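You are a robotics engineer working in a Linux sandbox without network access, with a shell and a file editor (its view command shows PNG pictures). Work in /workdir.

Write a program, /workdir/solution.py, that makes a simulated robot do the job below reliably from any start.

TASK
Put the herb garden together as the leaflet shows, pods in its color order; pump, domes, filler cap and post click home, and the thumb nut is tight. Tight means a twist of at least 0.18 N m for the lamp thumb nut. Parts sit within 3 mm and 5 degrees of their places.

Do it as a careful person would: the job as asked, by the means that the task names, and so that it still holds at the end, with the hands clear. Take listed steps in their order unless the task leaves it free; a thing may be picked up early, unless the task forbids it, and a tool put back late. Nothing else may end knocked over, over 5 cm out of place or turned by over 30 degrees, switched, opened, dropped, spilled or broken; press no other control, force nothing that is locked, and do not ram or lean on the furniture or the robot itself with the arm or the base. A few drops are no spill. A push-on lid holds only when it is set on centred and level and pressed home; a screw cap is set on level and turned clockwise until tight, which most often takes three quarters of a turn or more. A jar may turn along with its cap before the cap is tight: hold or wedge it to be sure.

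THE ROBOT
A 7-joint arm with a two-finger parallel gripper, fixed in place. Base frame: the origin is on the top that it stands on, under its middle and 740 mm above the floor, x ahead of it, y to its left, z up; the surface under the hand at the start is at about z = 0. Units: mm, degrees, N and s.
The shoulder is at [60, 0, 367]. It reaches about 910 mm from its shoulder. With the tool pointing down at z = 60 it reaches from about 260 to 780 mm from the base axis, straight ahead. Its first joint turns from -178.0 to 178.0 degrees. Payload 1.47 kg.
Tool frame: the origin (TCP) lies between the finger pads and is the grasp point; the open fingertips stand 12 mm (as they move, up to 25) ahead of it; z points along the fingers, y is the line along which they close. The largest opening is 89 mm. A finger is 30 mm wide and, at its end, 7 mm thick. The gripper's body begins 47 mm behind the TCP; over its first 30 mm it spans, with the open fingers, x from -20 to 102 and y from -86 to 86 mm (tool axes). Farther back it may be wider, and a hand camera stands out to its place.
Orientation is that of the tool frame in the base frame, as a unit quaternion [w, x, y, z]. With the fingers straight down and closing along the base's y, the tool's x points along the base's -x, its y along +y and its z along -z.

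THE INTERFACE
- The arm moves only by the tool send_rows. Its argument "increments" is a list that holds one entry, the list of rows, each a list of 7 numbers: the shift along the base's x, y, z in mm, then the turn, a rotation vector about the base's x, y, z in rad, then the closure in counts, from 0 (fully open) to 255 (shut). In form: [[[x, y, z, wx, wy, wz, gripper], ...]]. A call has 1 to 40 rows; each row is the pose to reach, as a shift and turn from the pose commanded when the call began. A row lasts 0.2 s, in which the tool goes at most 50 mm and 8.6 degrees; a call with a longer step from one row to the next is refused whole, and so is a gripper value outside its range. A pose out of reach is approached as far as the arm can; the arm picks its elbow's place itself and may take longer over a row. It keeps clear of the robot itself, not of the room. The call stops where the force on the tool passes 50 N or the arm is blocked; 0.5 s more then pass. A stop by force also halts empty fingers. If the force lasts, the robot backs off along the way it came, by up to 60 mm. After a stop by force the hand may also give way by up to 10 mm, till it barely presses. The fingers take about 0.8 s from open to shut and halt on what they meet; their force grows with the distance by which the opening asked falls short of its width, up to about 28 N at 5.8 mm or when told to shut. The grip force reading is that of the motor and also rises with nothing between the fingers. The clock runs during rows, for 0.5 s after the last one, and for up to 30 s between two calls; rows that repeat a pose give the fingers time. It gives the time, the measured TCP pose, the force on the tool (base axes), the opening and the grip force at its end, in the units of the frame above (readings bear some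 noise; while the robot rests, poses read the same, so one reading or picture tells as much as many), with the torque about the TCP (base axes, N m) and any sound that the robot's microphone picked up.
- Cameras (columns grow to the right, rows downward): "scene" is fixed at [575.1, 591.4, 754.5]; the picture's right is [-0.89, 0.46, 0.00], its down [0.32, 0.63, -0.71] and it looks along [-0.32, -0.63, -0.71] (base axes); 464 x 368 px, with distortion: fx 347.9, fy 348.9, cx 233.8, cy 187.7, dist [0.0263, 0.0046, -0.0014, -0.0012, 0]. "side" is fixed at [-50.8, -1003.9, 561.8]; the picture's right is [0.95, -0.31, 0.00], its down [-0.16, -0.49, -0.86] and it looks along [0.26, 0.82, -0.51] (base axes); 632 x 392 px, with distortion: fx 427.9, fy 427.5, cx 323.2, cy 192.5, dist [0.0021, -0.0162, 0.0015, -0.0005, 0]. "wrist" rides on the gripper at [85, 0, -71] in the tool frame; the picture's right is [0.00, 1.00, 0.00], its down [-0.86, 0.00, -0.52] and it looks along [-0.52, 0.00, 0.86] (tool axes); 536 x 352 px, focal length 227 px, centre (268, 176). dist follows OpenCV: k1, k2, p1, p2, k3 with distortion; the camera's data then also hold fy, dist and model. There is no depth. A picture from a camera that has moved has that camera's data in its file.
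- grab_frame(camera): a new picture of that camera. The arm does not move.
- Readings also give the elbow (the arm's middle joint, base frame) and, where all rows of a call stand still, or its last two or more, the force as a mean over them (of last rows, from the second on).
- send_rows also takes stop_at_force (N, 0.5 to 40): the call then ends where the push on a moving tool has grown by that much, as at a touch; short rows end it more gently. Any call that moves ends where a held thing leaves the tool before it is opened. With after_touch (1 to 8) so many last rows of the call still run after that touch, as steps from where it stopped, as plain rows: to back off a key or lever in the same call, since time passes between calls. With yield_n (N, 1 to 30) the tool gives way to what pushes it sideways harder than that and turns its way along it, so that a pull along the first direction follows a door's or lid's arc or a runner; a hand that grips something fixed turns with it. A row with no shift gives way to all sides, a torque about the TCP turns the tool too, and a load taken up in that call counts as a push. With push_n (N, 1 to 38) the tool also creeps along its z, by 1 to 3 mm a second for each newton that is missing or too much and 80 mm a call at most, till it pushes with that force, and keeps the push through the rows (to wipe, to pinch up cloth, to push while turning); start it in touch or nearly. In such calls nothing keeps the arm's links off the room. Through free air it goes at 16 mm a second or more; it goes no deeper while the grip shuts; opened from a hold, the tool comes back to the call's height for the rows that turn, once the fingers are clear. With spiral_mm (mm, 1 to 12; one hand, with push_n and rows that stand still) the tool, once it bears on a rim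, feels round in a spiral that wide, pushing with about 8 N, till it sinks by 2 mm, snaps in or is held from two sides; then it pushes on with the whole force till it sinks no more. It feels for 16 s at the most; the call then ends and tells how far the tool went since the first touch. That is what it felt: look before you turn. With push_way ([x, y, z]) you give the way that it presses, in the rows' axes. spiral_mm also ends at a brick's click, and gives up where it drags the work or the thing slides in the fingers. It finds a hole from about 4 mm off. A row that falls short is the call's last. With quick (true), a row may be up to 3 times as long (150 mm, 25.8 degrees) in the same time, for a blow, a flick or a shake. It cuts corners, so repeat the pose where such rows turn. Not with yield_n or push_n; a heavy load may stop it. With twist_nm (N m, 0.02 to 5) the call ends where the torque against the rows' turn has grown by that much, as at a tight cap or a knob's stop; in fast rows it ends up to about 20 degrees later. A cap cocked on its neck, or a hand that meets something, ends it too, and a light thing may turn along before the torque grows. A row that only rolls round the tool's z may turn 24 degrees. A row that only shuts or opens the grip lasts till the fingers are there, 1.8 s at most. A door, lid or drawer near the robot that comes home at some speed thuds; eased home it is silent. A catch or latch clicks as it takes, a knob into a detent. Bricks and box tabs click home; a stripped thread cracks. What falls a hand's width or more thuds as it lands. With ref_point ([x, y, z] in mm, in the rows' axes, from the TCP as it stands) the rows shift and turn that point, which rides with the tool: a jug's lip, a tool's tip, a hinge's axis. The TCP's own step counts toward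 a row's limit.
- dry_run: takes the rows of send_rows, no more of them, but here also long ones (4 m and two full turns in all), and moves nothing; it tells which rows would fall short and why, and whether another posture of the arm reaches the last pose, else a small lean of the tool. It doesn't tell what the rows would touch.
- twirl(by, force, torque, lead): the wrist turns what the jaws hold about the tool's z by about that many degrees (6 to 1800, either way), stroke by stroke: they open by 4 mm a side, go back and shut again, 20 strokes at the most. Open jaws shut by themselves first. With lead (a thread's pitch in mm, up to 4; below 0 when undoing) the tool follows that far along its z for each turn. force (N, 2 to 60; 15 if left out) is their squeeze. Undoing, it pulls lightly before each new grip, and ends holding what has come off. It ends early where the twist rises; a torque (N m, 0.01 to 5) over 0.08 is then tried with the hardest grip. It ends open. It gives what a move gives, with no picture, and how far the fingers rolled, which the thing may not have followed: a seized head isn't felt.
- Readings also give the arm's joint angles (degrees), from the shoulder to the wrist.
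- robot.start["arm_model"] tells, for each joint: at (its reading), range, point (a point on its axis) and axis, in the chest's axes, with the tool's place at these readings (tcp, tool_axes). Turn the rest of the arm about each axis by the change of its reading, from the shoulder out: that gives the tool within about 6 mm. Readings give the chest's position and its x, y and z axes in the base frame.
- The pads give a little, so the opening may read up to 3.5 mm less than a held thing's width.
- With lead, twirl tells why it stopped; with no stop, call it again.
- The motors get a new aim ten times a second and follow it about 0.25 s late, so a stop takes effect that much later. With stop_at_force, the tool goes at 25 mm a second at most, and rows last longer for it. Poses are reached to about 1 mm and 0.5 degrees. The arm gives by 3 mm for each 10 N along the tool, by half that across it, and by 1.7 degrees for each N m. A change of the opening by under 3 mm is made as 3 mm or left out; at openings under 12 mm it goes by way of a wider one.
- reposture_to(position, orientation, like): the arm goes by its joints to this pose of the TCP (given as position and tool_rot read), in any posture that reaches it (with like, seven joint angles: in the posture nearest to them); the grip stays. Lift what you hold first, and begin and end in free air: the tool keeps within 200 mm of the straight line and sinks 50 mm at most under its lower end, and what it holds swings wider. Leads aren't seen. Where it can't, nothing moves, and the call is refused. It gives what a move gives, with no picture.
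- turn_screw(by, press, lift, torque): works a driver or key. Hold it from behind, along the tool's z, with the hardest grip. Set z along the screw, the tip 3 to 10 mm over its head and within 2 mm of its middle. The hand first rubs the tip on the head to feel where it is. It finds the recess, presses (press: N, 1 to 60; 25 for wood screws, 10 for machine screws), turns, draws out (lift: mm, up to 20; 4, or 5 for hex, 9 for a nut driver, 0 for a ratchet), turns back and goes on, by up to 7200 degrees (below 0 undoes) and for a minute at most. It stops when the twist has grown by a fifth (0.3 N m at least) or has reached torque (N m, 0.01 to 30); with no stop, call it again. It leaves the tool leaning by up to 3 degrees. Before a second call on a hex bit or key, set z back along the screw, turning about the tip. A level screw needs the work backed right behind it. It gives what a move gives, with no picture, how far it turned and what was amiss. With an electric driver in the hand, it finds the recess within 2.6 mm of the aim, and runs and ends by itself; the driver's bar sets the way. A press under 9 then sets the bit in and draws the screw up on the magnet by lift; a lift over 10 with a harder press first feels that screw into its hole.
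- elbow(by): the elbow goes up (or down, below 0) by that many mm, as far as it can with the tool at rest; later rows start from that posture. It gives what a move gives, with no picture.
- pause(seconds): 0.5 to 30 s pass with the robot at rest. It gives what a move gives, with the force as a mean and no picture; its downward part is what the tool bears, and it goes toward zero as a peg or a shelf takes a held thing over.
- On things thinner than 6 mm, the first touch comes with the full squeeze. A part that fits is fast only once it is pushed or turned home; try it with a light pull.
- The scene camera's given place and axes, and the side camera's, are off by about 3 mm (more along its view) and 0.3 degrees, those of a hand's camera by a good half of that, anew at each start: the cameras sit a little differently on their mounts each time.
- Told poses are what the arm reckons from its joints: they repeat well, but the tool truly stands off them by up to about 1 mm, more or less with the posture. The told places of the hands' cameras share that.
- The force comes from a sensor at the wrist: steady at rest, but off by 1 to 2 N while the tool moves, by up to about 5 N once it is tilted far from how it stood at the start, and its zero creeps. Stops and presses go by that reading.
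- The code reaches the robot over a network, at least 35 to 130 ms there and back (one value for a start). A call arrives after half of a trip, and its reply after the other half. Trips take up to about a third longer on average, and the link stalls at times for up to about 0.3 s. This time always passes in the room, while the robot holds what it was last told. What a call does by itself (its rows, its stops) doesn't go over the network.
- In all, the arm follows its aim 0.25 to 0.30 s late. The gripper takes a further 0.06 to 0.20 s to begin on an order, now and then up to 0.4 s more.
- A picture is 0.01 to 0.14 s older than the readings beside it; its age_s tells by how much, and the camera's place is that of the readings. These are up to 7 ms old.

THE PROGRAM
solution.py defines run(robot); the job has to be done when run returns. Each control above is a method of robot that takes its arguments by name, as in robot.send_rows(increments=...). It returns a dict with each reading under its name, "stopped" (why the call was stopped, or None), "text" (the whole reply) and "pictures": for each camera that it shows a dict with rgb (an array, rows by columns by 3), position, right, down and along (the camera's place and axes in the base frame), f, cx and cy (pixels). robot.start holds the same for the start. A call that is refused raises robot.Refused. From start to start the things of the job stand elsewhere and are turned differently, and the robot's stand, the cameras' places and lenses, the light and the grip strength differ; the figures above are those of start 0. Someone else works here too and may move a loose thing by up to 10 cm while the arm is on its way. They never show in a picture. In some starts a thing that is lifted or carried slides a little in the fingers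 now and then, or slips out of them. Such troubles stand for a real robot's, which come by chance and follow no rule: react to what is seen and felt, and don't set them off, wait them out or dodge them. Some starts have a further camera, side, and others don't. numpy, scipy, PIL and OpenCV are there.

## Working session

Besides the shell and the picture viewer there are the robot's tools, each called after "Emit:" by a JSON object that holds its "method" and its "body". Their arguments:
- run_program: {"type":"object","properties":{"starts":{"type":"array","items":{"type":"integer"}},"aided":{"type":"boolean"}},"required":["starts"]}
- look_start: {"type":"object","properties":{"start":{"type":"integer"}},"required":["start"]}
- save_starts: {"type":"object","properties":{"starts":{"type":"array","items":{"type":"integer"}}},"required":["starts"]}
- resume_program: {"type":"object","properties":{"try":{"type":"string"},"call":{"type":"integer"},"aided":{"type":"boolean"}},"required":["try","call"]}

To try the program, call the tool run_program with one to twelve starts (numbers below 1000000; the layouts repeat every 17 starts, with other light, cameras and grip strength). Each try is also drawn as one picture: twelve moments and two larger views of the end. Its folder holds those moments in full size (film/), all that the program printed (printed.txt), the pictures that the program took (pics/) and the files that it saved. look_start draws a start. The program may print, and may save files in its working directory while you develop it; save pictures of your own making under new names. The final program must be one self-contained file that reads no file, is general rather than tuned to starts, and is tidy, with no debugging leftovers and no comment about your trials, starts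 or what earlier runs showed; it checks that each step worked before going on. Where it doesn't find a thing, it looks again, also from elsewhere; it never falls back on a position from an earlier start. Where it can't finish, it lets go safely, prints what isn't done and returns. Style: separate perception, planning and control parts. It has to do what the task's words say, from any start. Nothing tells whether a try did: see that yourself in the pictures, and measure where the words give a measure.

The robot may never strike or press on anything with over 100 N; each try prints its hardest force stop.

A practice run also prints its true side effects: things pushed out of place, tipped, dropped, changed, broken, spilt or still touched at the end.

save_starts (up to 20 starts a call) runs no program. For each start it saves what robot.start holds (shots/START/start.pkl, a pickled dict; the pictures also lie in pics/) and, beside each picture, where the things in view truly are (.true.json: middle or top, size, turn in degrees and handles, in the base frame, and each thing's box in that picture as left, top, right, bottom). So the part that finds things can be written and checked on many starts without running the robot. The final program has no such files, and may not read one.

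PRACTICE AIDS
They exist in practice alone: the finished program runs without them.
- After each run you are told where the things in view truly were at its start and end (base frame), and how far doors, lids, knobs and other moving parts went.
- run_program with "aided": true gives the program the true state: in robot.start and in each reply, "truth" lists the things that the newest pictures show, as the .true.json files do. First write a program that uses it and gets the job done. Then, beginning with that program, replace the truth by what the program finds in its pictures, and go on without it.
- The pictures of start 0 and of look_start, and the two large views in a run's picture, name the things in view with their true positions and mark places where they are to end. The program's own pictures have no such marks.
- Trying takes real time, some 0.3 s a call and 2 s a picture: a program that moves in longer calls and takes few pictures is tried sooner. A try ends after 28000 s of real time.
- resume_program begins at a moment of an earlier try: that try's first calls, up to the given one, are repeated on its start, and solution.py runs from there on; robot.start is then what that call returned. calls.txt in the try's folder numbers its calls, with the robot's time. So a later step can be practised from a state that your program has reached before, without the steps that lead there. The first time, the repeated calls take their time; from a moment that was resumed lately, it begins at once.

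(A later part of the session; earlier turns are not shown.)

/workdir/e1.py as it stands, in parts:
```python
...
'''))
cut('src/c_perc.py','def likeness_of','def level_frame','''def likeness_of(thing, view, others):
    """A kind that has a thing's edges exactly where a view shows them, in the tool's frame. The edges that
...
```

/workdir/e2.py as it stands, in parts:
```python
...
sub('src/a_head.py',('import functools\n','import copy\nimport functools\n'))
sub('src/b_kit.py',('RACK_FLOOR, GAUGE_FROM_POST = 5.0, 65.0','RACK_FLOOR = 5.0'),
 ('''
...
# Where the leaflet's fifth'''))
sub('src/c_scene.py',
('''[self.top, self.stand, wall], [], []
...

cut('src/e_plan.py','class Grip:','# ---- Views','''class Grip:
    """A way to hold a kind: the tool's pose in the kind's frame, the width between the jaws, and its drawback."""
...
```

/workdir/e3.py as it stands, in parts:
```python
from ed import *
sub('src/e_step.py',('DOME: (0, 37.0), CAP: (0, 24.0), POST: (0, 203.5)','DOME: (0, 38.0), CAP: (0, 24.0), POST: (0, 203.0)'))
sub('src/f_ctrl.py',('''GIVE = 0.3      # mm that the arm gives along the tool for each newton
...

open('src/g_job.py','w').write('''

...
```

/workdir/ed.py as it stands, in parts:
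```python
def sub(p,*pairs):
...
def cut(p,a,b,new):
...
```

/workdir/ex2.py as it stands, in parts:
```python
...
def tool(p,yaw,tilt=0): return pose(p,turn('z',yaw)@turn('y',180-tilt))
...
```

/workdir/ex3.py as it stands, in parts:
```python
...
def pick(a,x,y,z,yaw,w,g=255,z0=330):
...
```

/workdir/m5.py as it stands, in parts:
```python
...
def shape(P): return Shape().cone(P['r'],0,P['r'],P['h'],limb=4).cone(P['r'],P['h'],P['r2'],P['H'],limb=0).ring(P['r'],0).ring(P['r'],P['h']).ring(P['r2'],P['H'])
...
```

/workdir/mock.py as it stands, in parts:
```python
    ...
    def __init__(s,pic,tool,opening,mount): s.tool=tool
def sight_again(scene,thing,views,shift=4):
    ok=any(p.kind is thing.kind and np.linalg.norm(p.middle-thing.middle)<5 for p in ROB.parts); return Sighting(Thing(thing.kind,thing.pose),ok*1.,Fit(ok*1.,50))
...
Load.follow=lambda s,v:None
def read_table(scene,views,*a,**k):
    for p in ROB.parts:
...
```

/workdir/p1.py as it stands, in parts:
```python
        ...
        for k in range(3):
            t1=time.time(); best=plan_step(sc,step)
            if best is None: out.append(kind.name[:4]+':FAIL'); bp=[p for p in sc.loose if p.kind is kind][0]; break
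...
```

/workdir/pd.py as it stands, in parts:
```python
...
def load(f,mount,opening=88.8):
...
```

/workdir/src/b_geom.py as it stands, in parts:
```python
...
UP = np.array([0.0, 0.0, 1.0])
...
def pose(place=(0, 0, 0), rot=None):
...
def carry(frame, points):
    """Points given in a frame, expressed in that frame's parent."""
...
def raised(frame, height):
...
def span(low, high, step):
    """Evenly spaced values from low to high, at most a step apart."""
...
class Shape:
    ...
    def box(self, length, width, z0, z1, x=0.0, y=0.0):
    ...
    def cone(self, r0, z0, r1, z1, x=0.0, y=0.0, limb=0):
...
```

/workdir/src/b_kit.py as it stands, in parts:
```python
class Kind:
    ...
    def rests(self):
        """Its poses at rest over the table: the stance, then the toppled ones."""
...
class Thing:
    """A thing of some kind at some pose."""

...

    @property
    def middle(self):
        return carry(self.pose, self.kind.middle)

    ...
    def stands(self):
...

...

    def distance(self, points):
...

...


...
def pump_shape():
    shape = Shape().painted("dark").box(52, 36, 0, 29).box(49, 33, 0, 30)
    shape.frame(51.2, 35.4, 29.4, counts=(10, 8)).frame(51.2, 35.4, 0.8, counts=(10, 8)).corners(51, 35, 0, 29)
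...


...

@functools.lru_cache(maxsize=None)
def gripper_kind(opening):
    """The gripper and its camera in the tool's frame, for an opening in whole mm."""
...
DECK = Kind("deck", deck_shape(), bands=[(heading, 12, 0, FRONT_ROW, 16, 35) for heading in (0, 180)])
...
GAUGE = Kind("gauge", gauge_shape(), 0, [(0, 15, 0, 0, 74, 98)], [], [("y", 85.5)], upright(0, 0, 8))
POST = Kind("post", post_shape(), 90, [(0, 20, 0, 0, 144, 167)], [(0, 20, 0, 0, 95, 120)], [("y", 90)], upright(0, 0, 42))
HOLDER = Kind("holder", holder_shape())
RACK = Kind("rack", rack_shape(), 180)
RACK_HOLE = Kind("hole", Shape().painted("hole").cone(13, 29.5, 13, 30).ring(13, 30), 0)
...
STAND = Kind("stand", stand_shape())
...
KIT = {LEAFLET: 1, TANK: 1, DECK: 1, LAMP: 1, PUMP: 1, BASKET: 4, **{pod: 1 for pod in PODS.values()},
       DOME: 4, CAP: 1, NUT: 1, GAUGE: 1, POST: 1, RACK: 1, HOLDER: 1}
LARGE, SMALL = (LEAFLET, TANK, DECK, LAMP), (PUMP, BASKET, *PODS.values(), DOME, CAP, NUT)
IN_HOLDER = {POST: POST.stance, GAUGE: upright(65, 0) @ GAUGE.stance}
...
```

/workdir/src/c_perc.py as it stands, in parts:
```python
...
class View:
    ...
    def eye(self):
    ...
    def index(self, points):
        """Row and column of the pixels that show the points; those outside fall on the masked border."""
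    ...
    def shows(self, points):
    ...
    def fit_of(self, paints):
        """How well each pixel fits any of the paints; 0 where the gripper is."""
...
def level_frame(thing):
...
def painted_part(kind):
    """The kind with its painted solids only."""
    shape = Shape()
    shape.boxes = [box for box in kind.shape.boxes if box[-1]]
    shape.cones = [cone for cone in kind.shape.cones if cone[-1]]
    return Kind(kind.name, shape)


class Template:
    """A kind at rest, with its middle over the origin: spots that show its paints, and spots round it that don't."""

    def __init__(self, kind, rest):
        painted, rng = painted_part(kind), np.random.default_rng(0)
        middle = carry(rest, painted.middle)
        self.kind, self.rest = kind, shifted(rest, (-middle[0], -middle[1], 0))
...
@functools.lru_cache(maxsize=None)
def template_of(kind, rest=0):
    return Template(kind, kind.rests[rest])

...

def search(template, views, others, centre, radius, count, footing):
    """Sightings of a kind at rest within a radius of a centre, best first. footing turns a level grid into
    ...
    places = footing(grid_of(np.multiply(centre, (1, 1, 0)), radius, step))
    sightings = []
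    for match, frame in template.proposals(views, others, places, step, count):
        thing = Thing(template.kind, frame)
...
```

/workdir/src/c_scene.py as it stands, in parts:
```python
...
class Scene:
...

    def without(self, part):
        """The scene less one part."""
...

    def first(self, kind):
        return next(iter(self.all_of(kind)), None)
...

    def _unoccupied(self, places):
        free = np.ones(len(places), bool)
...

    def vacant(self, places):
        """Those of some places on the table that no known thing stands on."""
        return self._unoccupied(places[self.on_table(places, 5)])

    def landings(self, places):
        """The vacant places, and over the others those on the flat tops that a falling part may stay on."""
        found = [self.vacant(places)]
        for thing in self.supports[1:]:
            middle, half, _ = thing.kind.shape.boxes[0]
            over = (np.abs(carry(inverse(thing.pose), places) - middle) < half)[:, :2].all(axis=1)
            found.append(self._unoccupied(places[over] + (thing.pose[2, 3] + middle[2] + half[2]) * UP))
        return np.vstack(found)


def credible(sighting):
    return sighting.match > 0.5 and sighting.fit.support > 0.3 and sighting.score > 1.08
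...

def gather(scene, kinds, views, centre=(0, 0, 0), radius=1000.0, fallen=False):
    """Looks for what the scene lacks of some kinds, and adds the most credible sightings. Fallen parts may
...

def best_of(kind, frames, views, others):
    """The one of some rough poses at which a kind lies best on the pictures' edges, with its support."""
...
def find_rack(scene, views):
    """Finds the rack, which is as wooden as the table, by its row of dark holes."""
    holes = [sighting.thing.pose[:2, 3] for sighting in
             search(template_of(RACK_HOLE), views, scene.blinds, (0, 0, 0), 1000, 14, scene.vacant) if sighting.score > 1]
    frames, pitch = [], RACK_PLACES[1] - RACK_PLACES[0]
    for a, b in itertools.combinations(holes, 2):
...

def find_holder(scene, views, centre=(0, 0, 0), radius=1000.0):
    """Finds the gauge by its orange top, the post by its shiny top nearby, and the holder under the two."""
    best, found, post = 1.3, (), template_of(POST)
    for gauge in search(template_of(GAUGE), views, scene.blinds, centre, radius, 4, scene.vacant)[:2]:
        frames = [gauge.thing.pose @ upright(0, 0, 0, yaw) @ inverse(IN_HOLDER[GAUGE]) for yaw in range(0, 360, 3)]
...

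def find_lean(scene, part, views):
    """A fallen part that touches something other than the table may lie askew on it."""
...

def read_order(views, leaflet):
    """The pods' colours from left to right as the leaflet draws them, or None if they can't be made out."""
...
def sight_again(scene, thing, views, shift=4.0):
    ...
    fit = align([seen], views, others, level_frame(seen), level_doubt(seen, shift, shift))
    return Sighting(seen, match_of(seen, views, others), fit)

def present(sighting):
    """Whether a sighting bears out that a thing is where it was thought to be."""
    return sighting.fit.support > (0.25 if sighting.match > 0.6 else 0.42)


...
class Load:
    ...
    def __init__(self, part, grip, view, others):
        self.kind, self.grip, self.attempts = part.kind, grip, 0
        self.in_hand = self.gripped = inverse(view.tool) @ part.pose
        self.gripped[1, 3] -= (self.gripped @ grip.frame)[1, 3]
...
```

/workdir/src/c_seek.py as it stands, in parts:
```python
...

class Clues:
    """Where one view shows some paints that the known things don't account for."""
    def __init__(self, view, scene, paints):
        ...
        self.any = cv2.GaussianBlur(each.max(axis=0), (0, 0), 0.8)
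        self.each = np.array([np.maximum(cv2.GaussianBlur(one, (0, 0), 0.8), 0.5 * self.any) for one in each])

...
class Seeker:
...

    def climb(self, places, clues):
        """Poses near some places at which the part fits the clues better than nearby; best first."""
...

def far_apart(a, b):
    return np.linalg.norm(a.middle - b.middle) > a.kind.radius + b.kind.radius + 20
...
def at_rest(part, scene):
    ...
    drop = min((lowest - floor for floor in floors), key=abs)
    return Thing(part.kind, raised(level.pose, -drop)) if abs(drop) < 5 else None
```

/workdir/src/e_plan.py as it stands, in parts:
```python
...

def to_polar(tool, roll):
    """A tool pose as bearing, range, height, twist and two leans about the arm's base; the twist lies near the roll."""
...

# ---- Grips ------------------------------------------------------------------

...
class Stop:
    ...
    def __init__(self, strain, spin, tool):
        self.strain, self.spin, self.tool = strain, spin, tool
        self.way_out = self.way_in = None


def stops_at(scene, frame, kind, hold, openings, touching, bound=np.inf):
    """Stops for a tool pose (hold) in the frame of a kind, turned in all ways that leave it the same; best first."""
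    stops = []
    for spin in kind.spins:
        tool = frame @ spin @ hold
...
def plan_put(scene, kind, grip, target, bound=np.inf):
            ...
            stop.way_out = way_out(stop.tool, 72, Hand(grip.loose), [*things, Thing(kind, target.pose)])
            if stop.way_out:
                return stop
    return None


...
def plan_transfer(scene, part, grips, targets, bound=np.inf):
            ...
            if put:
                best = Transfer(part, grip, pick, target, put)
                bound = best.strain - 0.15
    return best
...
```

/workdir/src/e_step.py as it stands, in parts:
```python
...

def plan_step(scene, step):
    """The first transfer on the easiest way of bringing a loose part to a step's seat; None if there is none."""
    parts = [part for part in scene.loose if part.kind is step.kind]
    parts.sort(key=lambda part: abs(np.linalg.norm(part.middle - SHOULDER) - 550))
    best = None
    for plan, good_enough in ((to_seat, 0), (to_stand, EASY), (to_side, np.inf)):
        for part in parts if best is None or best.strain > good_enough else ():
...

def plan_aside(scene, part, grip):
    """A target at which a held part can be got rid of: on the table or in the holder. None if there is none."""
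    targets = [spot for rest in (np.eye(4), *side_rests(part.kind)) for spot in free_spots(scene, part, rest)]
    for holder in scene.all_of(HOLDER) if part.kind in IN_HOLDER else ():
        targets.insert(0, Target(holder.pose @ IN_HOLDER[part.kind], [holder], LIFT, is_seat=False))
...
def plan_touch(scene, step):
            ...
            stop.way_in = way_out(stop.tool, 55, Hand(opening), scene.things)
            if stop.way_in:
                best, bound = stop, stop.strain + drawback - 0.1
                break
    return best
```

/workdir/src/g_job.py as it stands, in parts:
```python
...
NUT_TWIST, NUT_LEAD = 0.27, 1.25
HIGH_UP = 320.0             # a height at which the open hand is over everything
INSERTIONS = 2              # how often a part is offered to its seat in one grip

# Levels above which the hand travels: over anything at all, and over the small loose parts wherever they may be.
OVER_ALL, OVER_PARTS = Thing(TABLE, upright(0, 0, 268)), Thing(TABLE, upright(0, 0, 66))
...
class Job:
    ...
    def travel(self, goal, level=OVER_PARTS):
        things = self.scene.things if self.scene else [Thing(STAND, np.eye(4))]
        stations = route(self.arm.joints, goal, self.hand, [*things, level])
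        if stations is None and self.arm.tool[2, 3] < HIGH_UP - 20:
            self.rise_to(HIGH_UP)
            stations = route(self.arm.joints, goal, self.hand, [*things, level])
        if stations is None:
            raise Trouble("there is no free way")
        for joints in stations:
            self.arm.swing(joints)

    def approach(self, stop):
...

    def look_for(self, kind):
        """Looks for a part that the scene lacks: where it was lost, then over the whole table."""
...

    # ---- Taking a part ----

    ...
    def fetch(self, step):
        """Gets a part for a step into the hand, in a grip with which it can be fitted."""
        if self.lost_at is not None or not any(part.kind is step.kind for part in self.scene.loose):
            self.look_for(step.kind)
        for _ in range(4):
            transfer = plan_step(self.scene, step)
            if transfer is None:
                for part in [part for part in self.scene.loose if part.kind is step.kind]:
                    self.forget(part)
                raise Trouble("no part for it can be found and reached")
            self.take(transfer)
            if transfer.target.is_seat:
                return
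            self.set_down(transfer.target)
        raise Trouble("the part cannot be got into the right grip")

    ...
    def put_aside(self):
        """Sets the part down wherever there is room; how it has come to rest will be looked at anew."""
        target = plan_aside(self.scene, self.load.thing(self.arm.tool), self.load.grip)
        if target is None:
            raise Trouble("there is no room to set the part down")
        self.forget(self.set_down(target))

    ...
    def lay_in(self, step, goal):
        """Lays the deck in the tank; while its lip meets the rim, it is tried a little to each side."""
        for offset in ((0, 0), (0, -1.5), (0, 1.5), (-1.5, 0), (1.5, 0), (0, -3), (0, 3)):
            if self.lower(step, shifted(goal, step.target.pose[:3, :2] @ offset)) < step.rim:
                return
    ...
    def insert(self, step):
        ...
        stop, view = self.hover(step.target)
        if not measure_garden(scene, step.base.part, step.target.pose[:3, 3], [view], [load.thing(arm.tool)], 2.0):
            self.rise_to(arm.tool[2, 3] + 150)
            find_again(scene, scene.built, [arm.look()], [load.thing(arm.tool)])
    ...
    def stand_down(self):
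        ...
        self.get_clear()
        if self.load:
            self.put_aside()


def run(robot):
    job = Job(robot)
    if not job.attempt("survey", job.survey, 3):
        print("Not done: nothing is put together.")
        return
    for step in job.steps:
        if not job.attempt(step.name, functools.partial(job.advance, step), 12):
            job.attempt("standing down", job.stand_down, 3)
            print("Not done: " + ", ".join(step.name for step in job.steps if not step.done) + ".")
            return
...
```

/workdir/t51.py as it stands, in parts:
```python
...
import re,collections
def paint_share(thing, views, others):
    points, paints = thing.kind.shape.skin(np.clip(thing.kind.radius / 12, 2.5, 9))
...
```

View /workdir/v/b.png

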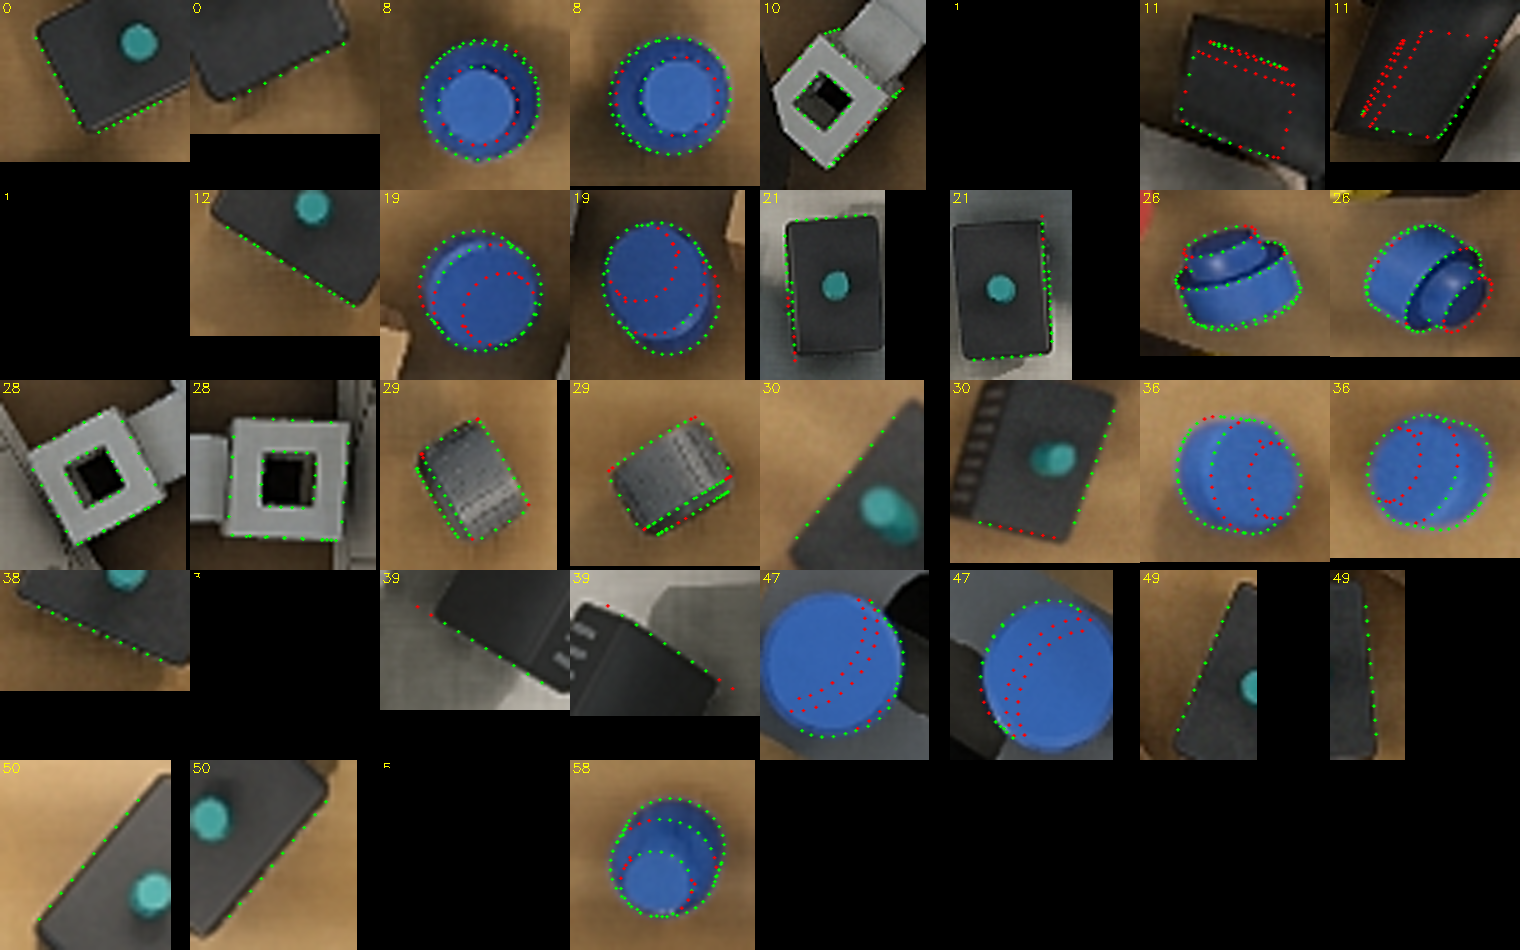

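View /workdir/v/a.png

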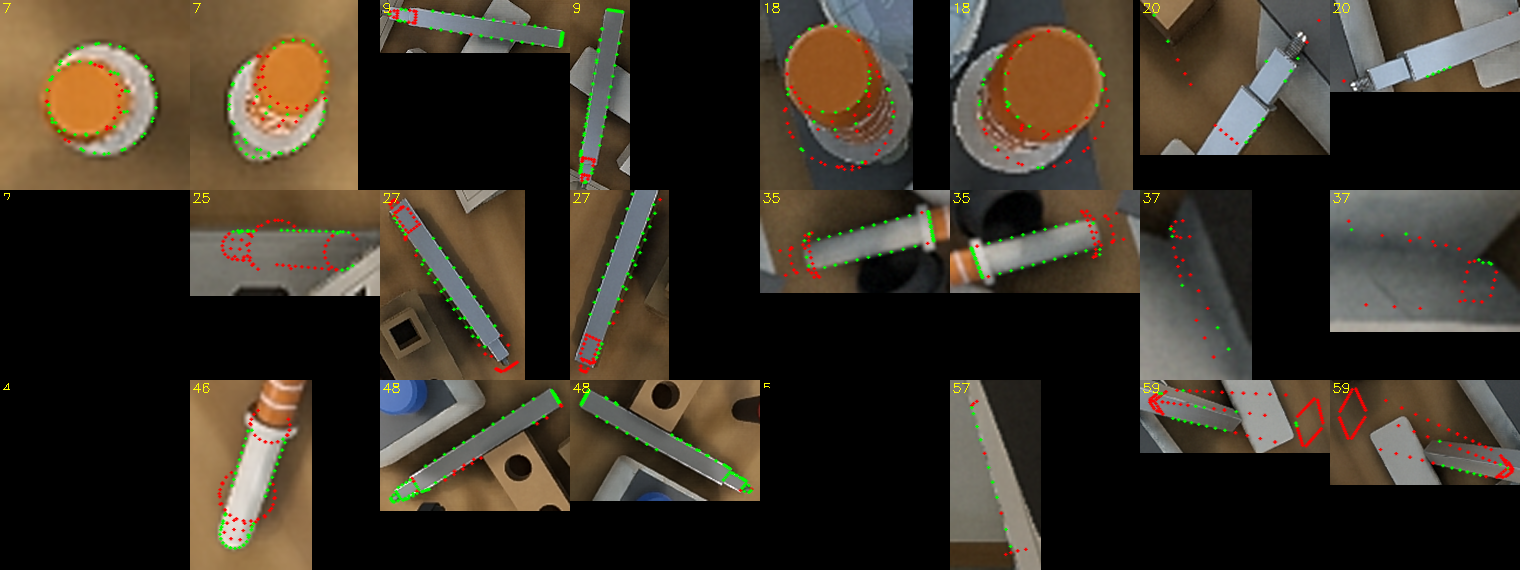

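```bash
cd /workdir && python3 - <<'E'
import sys; sys.path.insert(0,'/workdir')
from ed import *
cut('src/c_seek.py','    def climb(self','def far_apart','''    def climb(self, places, clues, leaning):
        """Poses near some places, at a rest or else leaning, at which the part fits the clues; best first."""
        rng, kind, tries, climbers = self.rng, self.kind, 2500, 24
        resting = np.array([rest[:3, :3] for rest in kind.rests])[rng.integers(len(kind.rests), size=tries)]
        leans = leaning * rng.normal(size=(tries, 3)) * rng.choice((0.25, 0.6, 2.0), (tries, 1))
        yaws = rng.uniform(0, 2 * np.pi, (tries, 1)) * UP
        turns = (Rotation.from_rotvec(yaws) * Rotation.from_rotvec(leans)).as_matrix() @ resting
        handles = rng.choice(self.spots, tries) * rng.uniform(0, 1, (tries, 1))
        middles = rng.choice(places, tries) - (turns @ handles[..., None])[..., 0]
        best = np.argsort(-self.rate(turns, middles, clues))[:climbers]
        turns, middles = turns[best], middles[best]
        for size in np.geomspace(max(6, kind.radius / 5), 0.7, 26):
            steps = size * rng.normal(size=(climbers, 9, 6)) * (rng.random((climbers, 9, 6)) < 0.5)
            steps[:, 0] = 0
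            spins = Rotation.from_rotvec(steps[..., 3:].reshape(-1, 3) * (leaning, leaning, 1) * 1.6 / kind.radius)
            turns = spins.as_matrix() @ np.repeat(turns, 9, axis=0)
            middles = (middles[:, None] + steps[..., :3]).reshape(-1, 3)
            ratings = self.rate(turns, middles, clues)
            best = 9 * np.arange(climbers) + ratings.reshape(climbers, 9).argmax(axis=1)
            turns, middles = turns[best], middles[best]
        frames = []
        for number in np.argsort(-ratings[best]):
            frame = pose(middles[number], turns[number]) @ pose(-kind.middle)
            if not any(alike(kind, frame, other) for other in frames):
                frames.append(frame)
        return frames

    def judge(self, part, fit, clues, leaning):
        """A sighting, marked down if the part would float, sink into something, or lean on nothing."""
        rooms = [nearness(part, thing) for thing in self.scene.blinds if not far_apart(part, thing)] + [20.0]
        floor = carry(part.pose, fine_skin(part.kind)[0])[:, 2].min()
        doubt = np.clip(abs(min(floor, *rooms)) - 3, 0, 10) / 30 + leaning * np.clip(min(rooms), 3, 12) / 60
        fit.support *= fit.count / (fit.count + 8 * len(clues))
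        return Sighting(part, self.rate(part.pose[None, :3, :3], part.middle[None], clues)[0] - doubt, fit)

    def polish(self, frame, clues, leaning):
        """The sightings that come of laying a rough pose on the edges."""
        kind, views, others = self.kind, [clue.view for clue in clues], self.scene.blinds
        part = Thing(kind, frame)
        for doubt in (3.0, 1.5) if leaning else ():
            lean = min(np.degrees(1.3 * doubt / kind.radius), 2 * doubt)
            twist = 4 * doubt if kind is POST else lean * (kind.period > 0)
            fit = align([part], views, others, part.pose @ pose(kind.middle), (doubt, doubt, doubt, lean, lean, twist))
        found = [self.judge(part, fit, clues, True)] if leaning else []
        level = at_rest(part, self.scene)
        if level:
            found.append(self.judge(level, align([level], views, others, level_frame(level), level_doubt(level, 3, 4)),
                                    clues, False))
        return found

    def sightings(self, centre, radius, count):
        """The best sighting at each of up to so many likely places within a radius of a centre; best first."""
        places, heats = self.hot_spots(centre, radius)
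        found = []
        while len(found) < count and len(places):
            hottest = places[heats.argmax()]
            near = np.linalg.norm(places - hottest, axis=1) < self.kind.radius + 15
            clues = sorted((clue for clue in self.clues if clue.sight(hottest)[1]),
                           key=lambda clue: np.linalg.norm(clue.eye - hottest))[:4]
            options = [sighting for leaning in (False, True)
                       for frame in self.climb(places[near & (heats > 0.6 * heats.max())], clues, leaning)[:6]
                       for sighting in self.polish(frame, clues, leaning)]
            found.append(max(options, key=lambda sighting: sighting.score))
            places, heats = places[~near], heats[~near]
        return sorted(found, key=lambda sighting: -sighting.score)


''')
sub('src/c_seek.py',('0.5 * self.any','0.25 * self.any'),('if abs(drop) < 5 else None','if abs(drop) < 8 else None'))
sub('src/b_kit.py',('painted("dark").box(52, 36, 0, 29)','painted("dark").box(52, 36, 1.2, 29)'))
# scene: standing things only; paint share
cut('src/c_scene.py','    def _unoccupied','def credible','''    def vacant(self, places):
        """Those of some places that lie on the table, and that no known thing stands on."""
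        places = places[self.on_table(places, 5)]
        free = np.ones(len(places), bool)
        for thing in self.blinds:
            if thing.kind not in (RACK, HOLDER, *IN_HOLDER):
                near = free & (np.linalg.norm(places[:, :2] - thing.middle[:2], axis=1) < thing.kind.radius + 3)
                free[near] = thing.distance(places[near] + 8 * UP) > 3
        return places[free]


''')
cut('src/c_scene.py','    @property\n    def supports','    def without','')
cut('src/c_scene.py','def gather(','def best_of','''def gather(scene, kinds, views):
    """Looks for what the scene lacks of some kinds, standing on the table, and adds the most credible sightings."""
    sightings, added = [], []
    for kind in scene.lacking(kinds):
        sightings += search(template_of(kind), views, scene, KIT[kind] - len(scene.all_of(kind)) + 3)
    for sighting in sorted(filter(credible, sightings), key=lambda sighting: -sighting.score):
        if scene.lacking([sighting.thing.kind]) and all(nearness(sighting.thing, thing) > -2 for thing in added):
            added.append(sighting.thing)
            scene.add(sighting.thing)


''')
cut('src/c_scene.py','def find_lean(','def read_order','')
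cut('src/c_scene.py','def read_table(','def sight_again','''def read_table(scene, views):
    """Adds to the scene what it lacks and the views show standing on the table."""
    gather(scene, LARGE, views)
    if scene.lacking([HOLDER]):
        find_holder(scene, views)
    known = list(scene.loose)
    gather(scene, SMALL, views)
    if scene.lacking([RACK]):
        find_rack(scene, views)
    for part in scene.loose:
        if part not in known:
            rest_on_rack(scene, part, views)


# ---- Measuring again from close by ------------------------------------------

def paint_share(thing, views, others):
    """How much of what the views should show of a thing has its paints."""
    points, coats = fine_skin(thing.kind)
    every = len(points) // 1200 + 1
    points, coats, fits = carry(thing.pose, points[::every]), coats[::every], [np.zeros(1)]
    for view in views:
        shown = view.shows(points) & ~hidden_by([thing, *others], thing, points, view.eye)
        fits += [view.fit_of((coat,))[view.index(points[shown & (coats == coat)])] for coat in set(coats) - {None}]
    return float(np.concatenate(fits).mean())


''')
sub('src/c_scene.py',
('''    holes = [sighting.thing.pose[:2, 3] for sighting in
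             search(template_of(RACK_HOLE), views, scene.blinds, (0, 0, 0), 1000, 14, scene.vacant) if sighting.score > 1]
''','''    holes = [hole.thing.pose[:2, 3] for hole in search(template_of(RACK_HOLE), views, scene, 14) if hole.score > 1]
'''),
('def find_holder(scene, views, centre=(0, 0, 0), radius=1000.0):','def find_holder(scene, views):'),
('search(template_of(GAUGE), views, scene.blinds, centre, radius, 4, scene.vacant)','search(template_of(GAUGE), views, scene, 4)'),
('match_of(seen, views, others)','paint_share(seen, views, others)'),
('''    return sighting.fit.support > (0.25 if sighting.match > 0.6 else 0.42)
''','''    painted = sighting.match > 0.2 or sighting.thing.kind is POST
    return painted and sighting.fit.support > (0.3 if sighting.match > 0.75 else 0.42)
'''))
cut('src/c_perc.py','def search(template','    sightings = []\n    for match','''def search(template, views, scene, count):
    """Sightings of a kind that stands on the table as the kit is laid out, best first."""
    step, others = float(np.clip(template.width / 8, 3.5, 16)), scene.blinds
    places = scene.vacant(grid_of(np.zeros(3), 1000, step))
''')
sub('src/c_perc.py',
('''def template_of(kind, rest=0):
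    return Template(kind, kind.rests[rest])''','''def template_of(kind):
    return Template(kind)'''),
('''    """A kind at rest, with its middle over the origin: spots that show its paints, and spots round it that don't."""

    def __init__(self, kind, rest):
        painted, rng = painted_part(kind), np.random.default_rng(0)
''','''    """A kind in its stance, with its middle over the origin: spots that show its paints, and spots round it that don't."""

    def __init__(self, kind):
        painted, rest, rng = painted_part(kind), kind.stance, np.random.default_rng(0)
'''),
('''    shape.boxes = [box for box in kind.shape.boxes if box[-1]]
    shape.cones = [cone for cone in kind.shape.cones if cone[-1]]
''','''    shape.boxes = [box for box in kind.shape.boxes if box[-1] not in (None, "metal")]
    shape.cones = [cone for cone in kind.shape.cones if cone[-1]]
'''),('"""The kind with its painted solids only."""','"""The kind without its unpainted solids, and without those that mirror the table while it stands."""'))
# planning
sub('src/e_plan.py',
('''# ---- Grips ---''','''def way_to_ease(joints, hand, things):
    """Tool poses that lead high up and well out from the column, where an arm that has wound itself up eases."""
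    first = to_polar(forward(joints)[3], joints[6])
    for bearing in first[0] + np.array([0, -30, 30, -60, 60]):
        corners = [first, *(np.array([bearing, 470, HIGH_UP, share * first[3], 0, 0]) for share in (1, 0.3))]
        tools = [from_polar(a + (b - a) * share) for a, b in zip(corners, corners[1:]) for share in span(0, 1, 0.05)[1:]]
        if all(hand.gaps(tool, things, 10).min() > 8 for tool in tools):
            return tools
    return []


# ---- Grips ---'''),
('''def to_polar(tool, roll):''','''HIGH_UP = 320.0     # a height at which the open hand is over everything


def to_polar(tool, roll):'''),
('''        self.way_out = self.way_in = None
''','''        self.way_out = self.way_in = None

    def add_ways(self):
        """Counts in how awkward the far ends of its ways are, and each bend of the way in."""
        self.strain += 0.6 * max(easiest_posture(way[-1])[0] for way in (self.way_in, self.way_out))
        return self.strain
'''),
('''        if stop.way_in:
            stop.strain += 0.3 * (len(stop.way_in) - 1)
            return stop
''','''        if stop.way_in:
            stop.strain += 0.3 * (len(stop.way_in) - 1) + stop.strain_of_ways()
            return stop
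'''),
('''            if stop.way_out:
                return stop
''','''            if stop.way_out:
                stop.strain += stop.strain_of_ways()
                return stop
'''),
('''    def add_ways(self):
        """Counts in how awkward the far ends of its ways are, and each bend of the way in."""
        self.strain += 0.6 * max(easiest_posture(way[-1])[0] for way in (self.way_in, self.way_out))
        return self.strain
''','''    def strain_of_ways(self):
        return 0.6 * max(easiest_posture(way[-1])[0] for way in (self.way_in, self.way_out))
'''),
('''            if put:
                best = Transfer''','''            if put and grip.drawback + pick.strain + put.strain < bound:
                best = Transfer'''))
sub('src/e_step.py',
('''def plan_step(scene, step):
    """The first transfer on the easiest way of bringing a loose part to a step's seat; None if there is none."""
    parts = [part for part in scene.loose if part.kind is step.kind]
    parts.sort(key=lambda part: abs(np.linalg.norm(part.middle - SHOULDER) - 550))
    best = None
''','''def plan_step(scene, step, parts):
    """The first transfer on the easiest way of bringing one of some parts to a step's seat; None if there is none."""
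    parts, best = sorted(parts, key=lambda part: abs(np.linalg.norm(part.middle - SHOULDER) - 550)), None
    if not parts or not any(plan_put(scene.without(parts[0]), step.kind, grip, step.target)
                            for grip in grips_of(step.kind, TILTS)):
        return None
'''),
('''def plan_aside(scene, part, grip):
    """A target at which a held part can be got rid of: on the table or in the holder. None if there is none."""
    targets = [spot for rest in (np.eye(4), *side_rests(part.kind)) for spot in free_spots(scene, part, rest)]
''','''def plan_aside(scene, part, grip, origin):
    """A target at which a held part can be got rid of: in the holder, on a free spot, or at the pose it was taken
    from. None if there is none."""
    targets = [spot for rest in (np.eye(4), *side_rests(part.kind)) for spot in free_spots(scene, part, rest)]
    targets.append(Target(origin, [scene.top], LIFT, is_seat=False))
'''))
sub('src/c_scene.py',('''        self.kind, self.grip, self.attempts = part.kind, grip, 0
''','''        self.kind, self.grip, self.origin, self.attempts = part.kind, grip, part.pose, 0
'''))
cut('src/g_job.py','    def look_for(self, kind):','    # ---- Taking a part','''    def pick_out(self, kind, views, centre=(0, 0, 0), radius=1000.0):
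        """Adds a part to the scene if the views seem to show it, and views from close by bear that out."""
        scene = self.scene
        if kind in IN_HOLDER and scene.all_of(HOLDER):
            look_in_holder(scene, views)
        for guess in Seeker(scene, kind, views).sightings(centre, radius, 5)[:3] if scene.lacking([kind]) else ():
            if guess.score > 0.55 and scene.lacking([kind]):
                scene.loose.append(guess.thing)
                close_by = self.views_at(guess.thing.middle, 150 + kind.radius, 3, ASLANT, [guess.thing])
                scene.loose.remove(guess.thing)
                sightings = Seeker(scene, kind, close_by + views).sightings(guess.thing.middle, kind.radius + 20, 2)
                if sightings and sightings[0].score > 0.8:
                    scene.add(sightings[0].thing)

    def look_for(self, kind):
        """Looks for a part that the scene lacks: where it was lost, then over the whole table. Gives what is found."""
        scene, centre, views, known = self.scene, self.lost_at, [], list(self.scene.loose)
        self.lost_at = None
        if centre is not None:
            views = self.views_at(np.r_[centre[:2], 30], 350, 3, (-5, LOOK_DOWN, 10, -35))
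            locate_garden(scene, scene.built[0].middle, views)
            self.pick_out(kind, views, centre, 300)
        for ring in (INNER_RING, *OUTER_RINGS):
            if scene.lacking([kind]):
                views = views[-12:] + self.views_from(ring)
                self.pick_out(kind, views)
        return [part for part in scene.loose if part.kind is kind and part not in known]

''')
sub('src/g_job.py',
('''HIGH_UP = 320.0             # a height at which the open hand is over everything
''','''ASLANT = (10, 0, -10, LOOK_DOWN, 25)    # the tilts, best first, from which it shows how a part lies
'''),
('''        things = self.scene.things if self.scene else [Thing(STAND, np.eye(4))]
        stations = route(self.arm.joints, goal, self.hand, [*things, level])
        if stations is None and self.arm.tool[2, 3] < HIGH_UP - 20:
            self.rise_to(HIGH_UP)
            stations = route(self.arm.joints, goal, self.hand, [*things, level])
        if stations is None:
            raise Trouble("there is no free way")
        for joints in stations:
            self.arm.swing(joints)
''','''        """Goes through free air to a pose; from a posture that has no way there, the arm is eased first."""
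        arm, things = self.arm, [*(self.scene.things if self.scene else [Thing(STAND, np.eye(4))]), level]
        stations = route(arm.joints, goal, self.hand, things)
        if stations is None and np.isfinite(strain_at(goal, arm.opening, things)):
            self.rise_to(HIGH_UP)
            arm.follow(way_to_ease(arm.joints, self.hand, things))
            stations = route(arm.joints, goal, self.hand, things)
        if stations is None:
            raise Trouble("there is no free way")
        for joints in stations:
            arm.swing(joints)
'''),
('''        if self.lost_at is not None or not any(part.kind is step.kind for part in self.scene.loose):
            self.look_for(step.kind)
        for _ in range(4):
            transfer = plan_step(self.scene, step)
            if transfer is None:
                for part in [part for part in self.scene.loose if part.kind is step.kind]:
                    self.forget(part)
                raise Trouble("no part for it can be found and reached")
            self.take(transfer)
            if transfer.target.is_seat:
                return
            self.set_down(transfer.target)
''','''        scene, first_choice = self.scene, []
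        if self.lost_at is not None or not scene.loose_of(step.kind):
            first_choice = self.look_for(step.kind)
        for _ in range(4):
            transfer = plan_step(scene, step, first_choice) or plan_step(scene, step, scene.loose_of(step.kind))
            if transfer is None:
                for part in scene.loose_of(step.kind):
                    self.forget(part)
                raise Trouble("no part for it can be found and reached")
            self.take(transfer)
            if transfer.target.is_seat:
                return
            first_choice = [self.set_down(transfer.target)]
'''),
('''self.load.thing(self.arm.tool), self.load.grip)
        if target is None:
            raise Trouble("there is no room to set the part down")
''','''self.load.thing(self.arm.tool), self.load.grip, self.load.origin)
        if target is None:
            self.load.attempts = 0
            raise Trouble("there is no room to set the part down")
'''),
('''        for offset in ((0, 0), (0, -1.5), (0, 1.5), (-1.5, 0), (1.5, 0), (0, -3), (0, 3)):
''','''        for offset in 1.7 * self.load.attempts * np.array([(0, 0), (-1, 0), (1, 0), (0, -1), (0, 1)]):
'''),
('''        if not measure_garden(scene, step.base.part, step.target.pose[:3, 3], [view], [load.thing(arm.tool)], 2.0):
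''','''        doubt = 0.5 if step.kind is DECK else 2.0       # the deck hides most of the tank
        if not measure_garden(scene, step.base.part, step.target.pose[:3, 3], [view], [load.thing(arm.tool)], doubt):
'''),
('''        if self.load:
            self.put_aside()


def run''','''        if self.load:
            self.put_aside()

    def give_up_load(self):
        """Lowers what the hand still holds onto whatever is under it, and lets it go there."""
        if self.load and self.arm.held_width is not None:
            self.arm.feel(raised(self.arm.tool, -self.arm.tool[2, 3]), TOUCH)
            self.let_go()
            self.rise_to(HIGH_UP)


def run'''),
('''            job.attempt("standing down", job.stand_down, 3)
''','''            if not job.attempt("standing down", job.stand_down, 3):
                job.attempt("letting go", job.give_up_load, 2)
'''))
sub('src/c_scene.py',('''    def first(self, kind):''','''    def loose_of(self, kind):
        return [part for part in self.loose if part.kind is kind]

    def first(self, kind):'''))
# move fine_skin before its first use
s=open('src/c_seek.py').read(); a=s.index('@functools.lru_cache(maxsize=None)\ndef fine_skin'); b=s.index('class Clues'); blk=s[a:b]
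open('src/c_seek.py','w').write(s[:a]+s[b:])
sub('src/c_scene.py',('def paint_share(',blk+'def paint_share('))
E
sed -i 's/best=plan_step(sc,step)/best=plan_step(sc,step,sc.loose_of(kind))/' p1.py
grep -n "gather\|plan_step\|read_table\|find_lean\|match_of" x_debug.py mock.py p2.py | cut -c1-140; wc -l mock.py; sed -n 1,200p mock.py | cut -c1-210 | grep -n "def \|class " 
```

```text
x_debug.py:48:_wrap(None,'plan_step',lambda r,b,sc,step:note('plan',step.name,r and ('%.1f tilt %d at'%(r.strain,round(180-lean_of(r.grip.fr
x_debug.py:59:_wrap(None,'gather',_ga)
mock.py:68:def read_table(scene,views,*a,**k):
p2.py:17:                    tr=plan_step(rs,s)
80 mock.py
6:def scene_of(n):
11:def fault(a,k=None):
14:class R:
15:    class Refused(Exception): pass
16:    def __init__(s):
18:    def rep(s,stopped=None,heard=None,f=0):
22:    def step(s): return next(st for st in J.steps if not st.done and st.name not in globals().get('_SKIP',()))
23:    def floor(s):
32:    def send_rows(s,increments,stop_at_force=None,**k):
55:    def reposture_to(s,position,orientation,like): s.tool=forward(np.array(like))[3]; return s.rep()
56:    def grab_frame(s,camera): return {'pictures':{'wrist':None}}
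57:    def twirl(s,by,torque,lead):
61:class View:
62:    def __init__(s,pic,tool,opening,mount): s.tool=tool
63:def sight_again(scene,thing,views,shift=4):
65:def align(*a): return Fit(1,50)
66:def likeness_of(*a): return None
68:def read_table(scene,views,*a,**k):
71:def find_again(*a): return True
72:def _survey(self):
76:def _take(self,t,**k): G[0]=t.grip; return _tk(self,t,**k)
```

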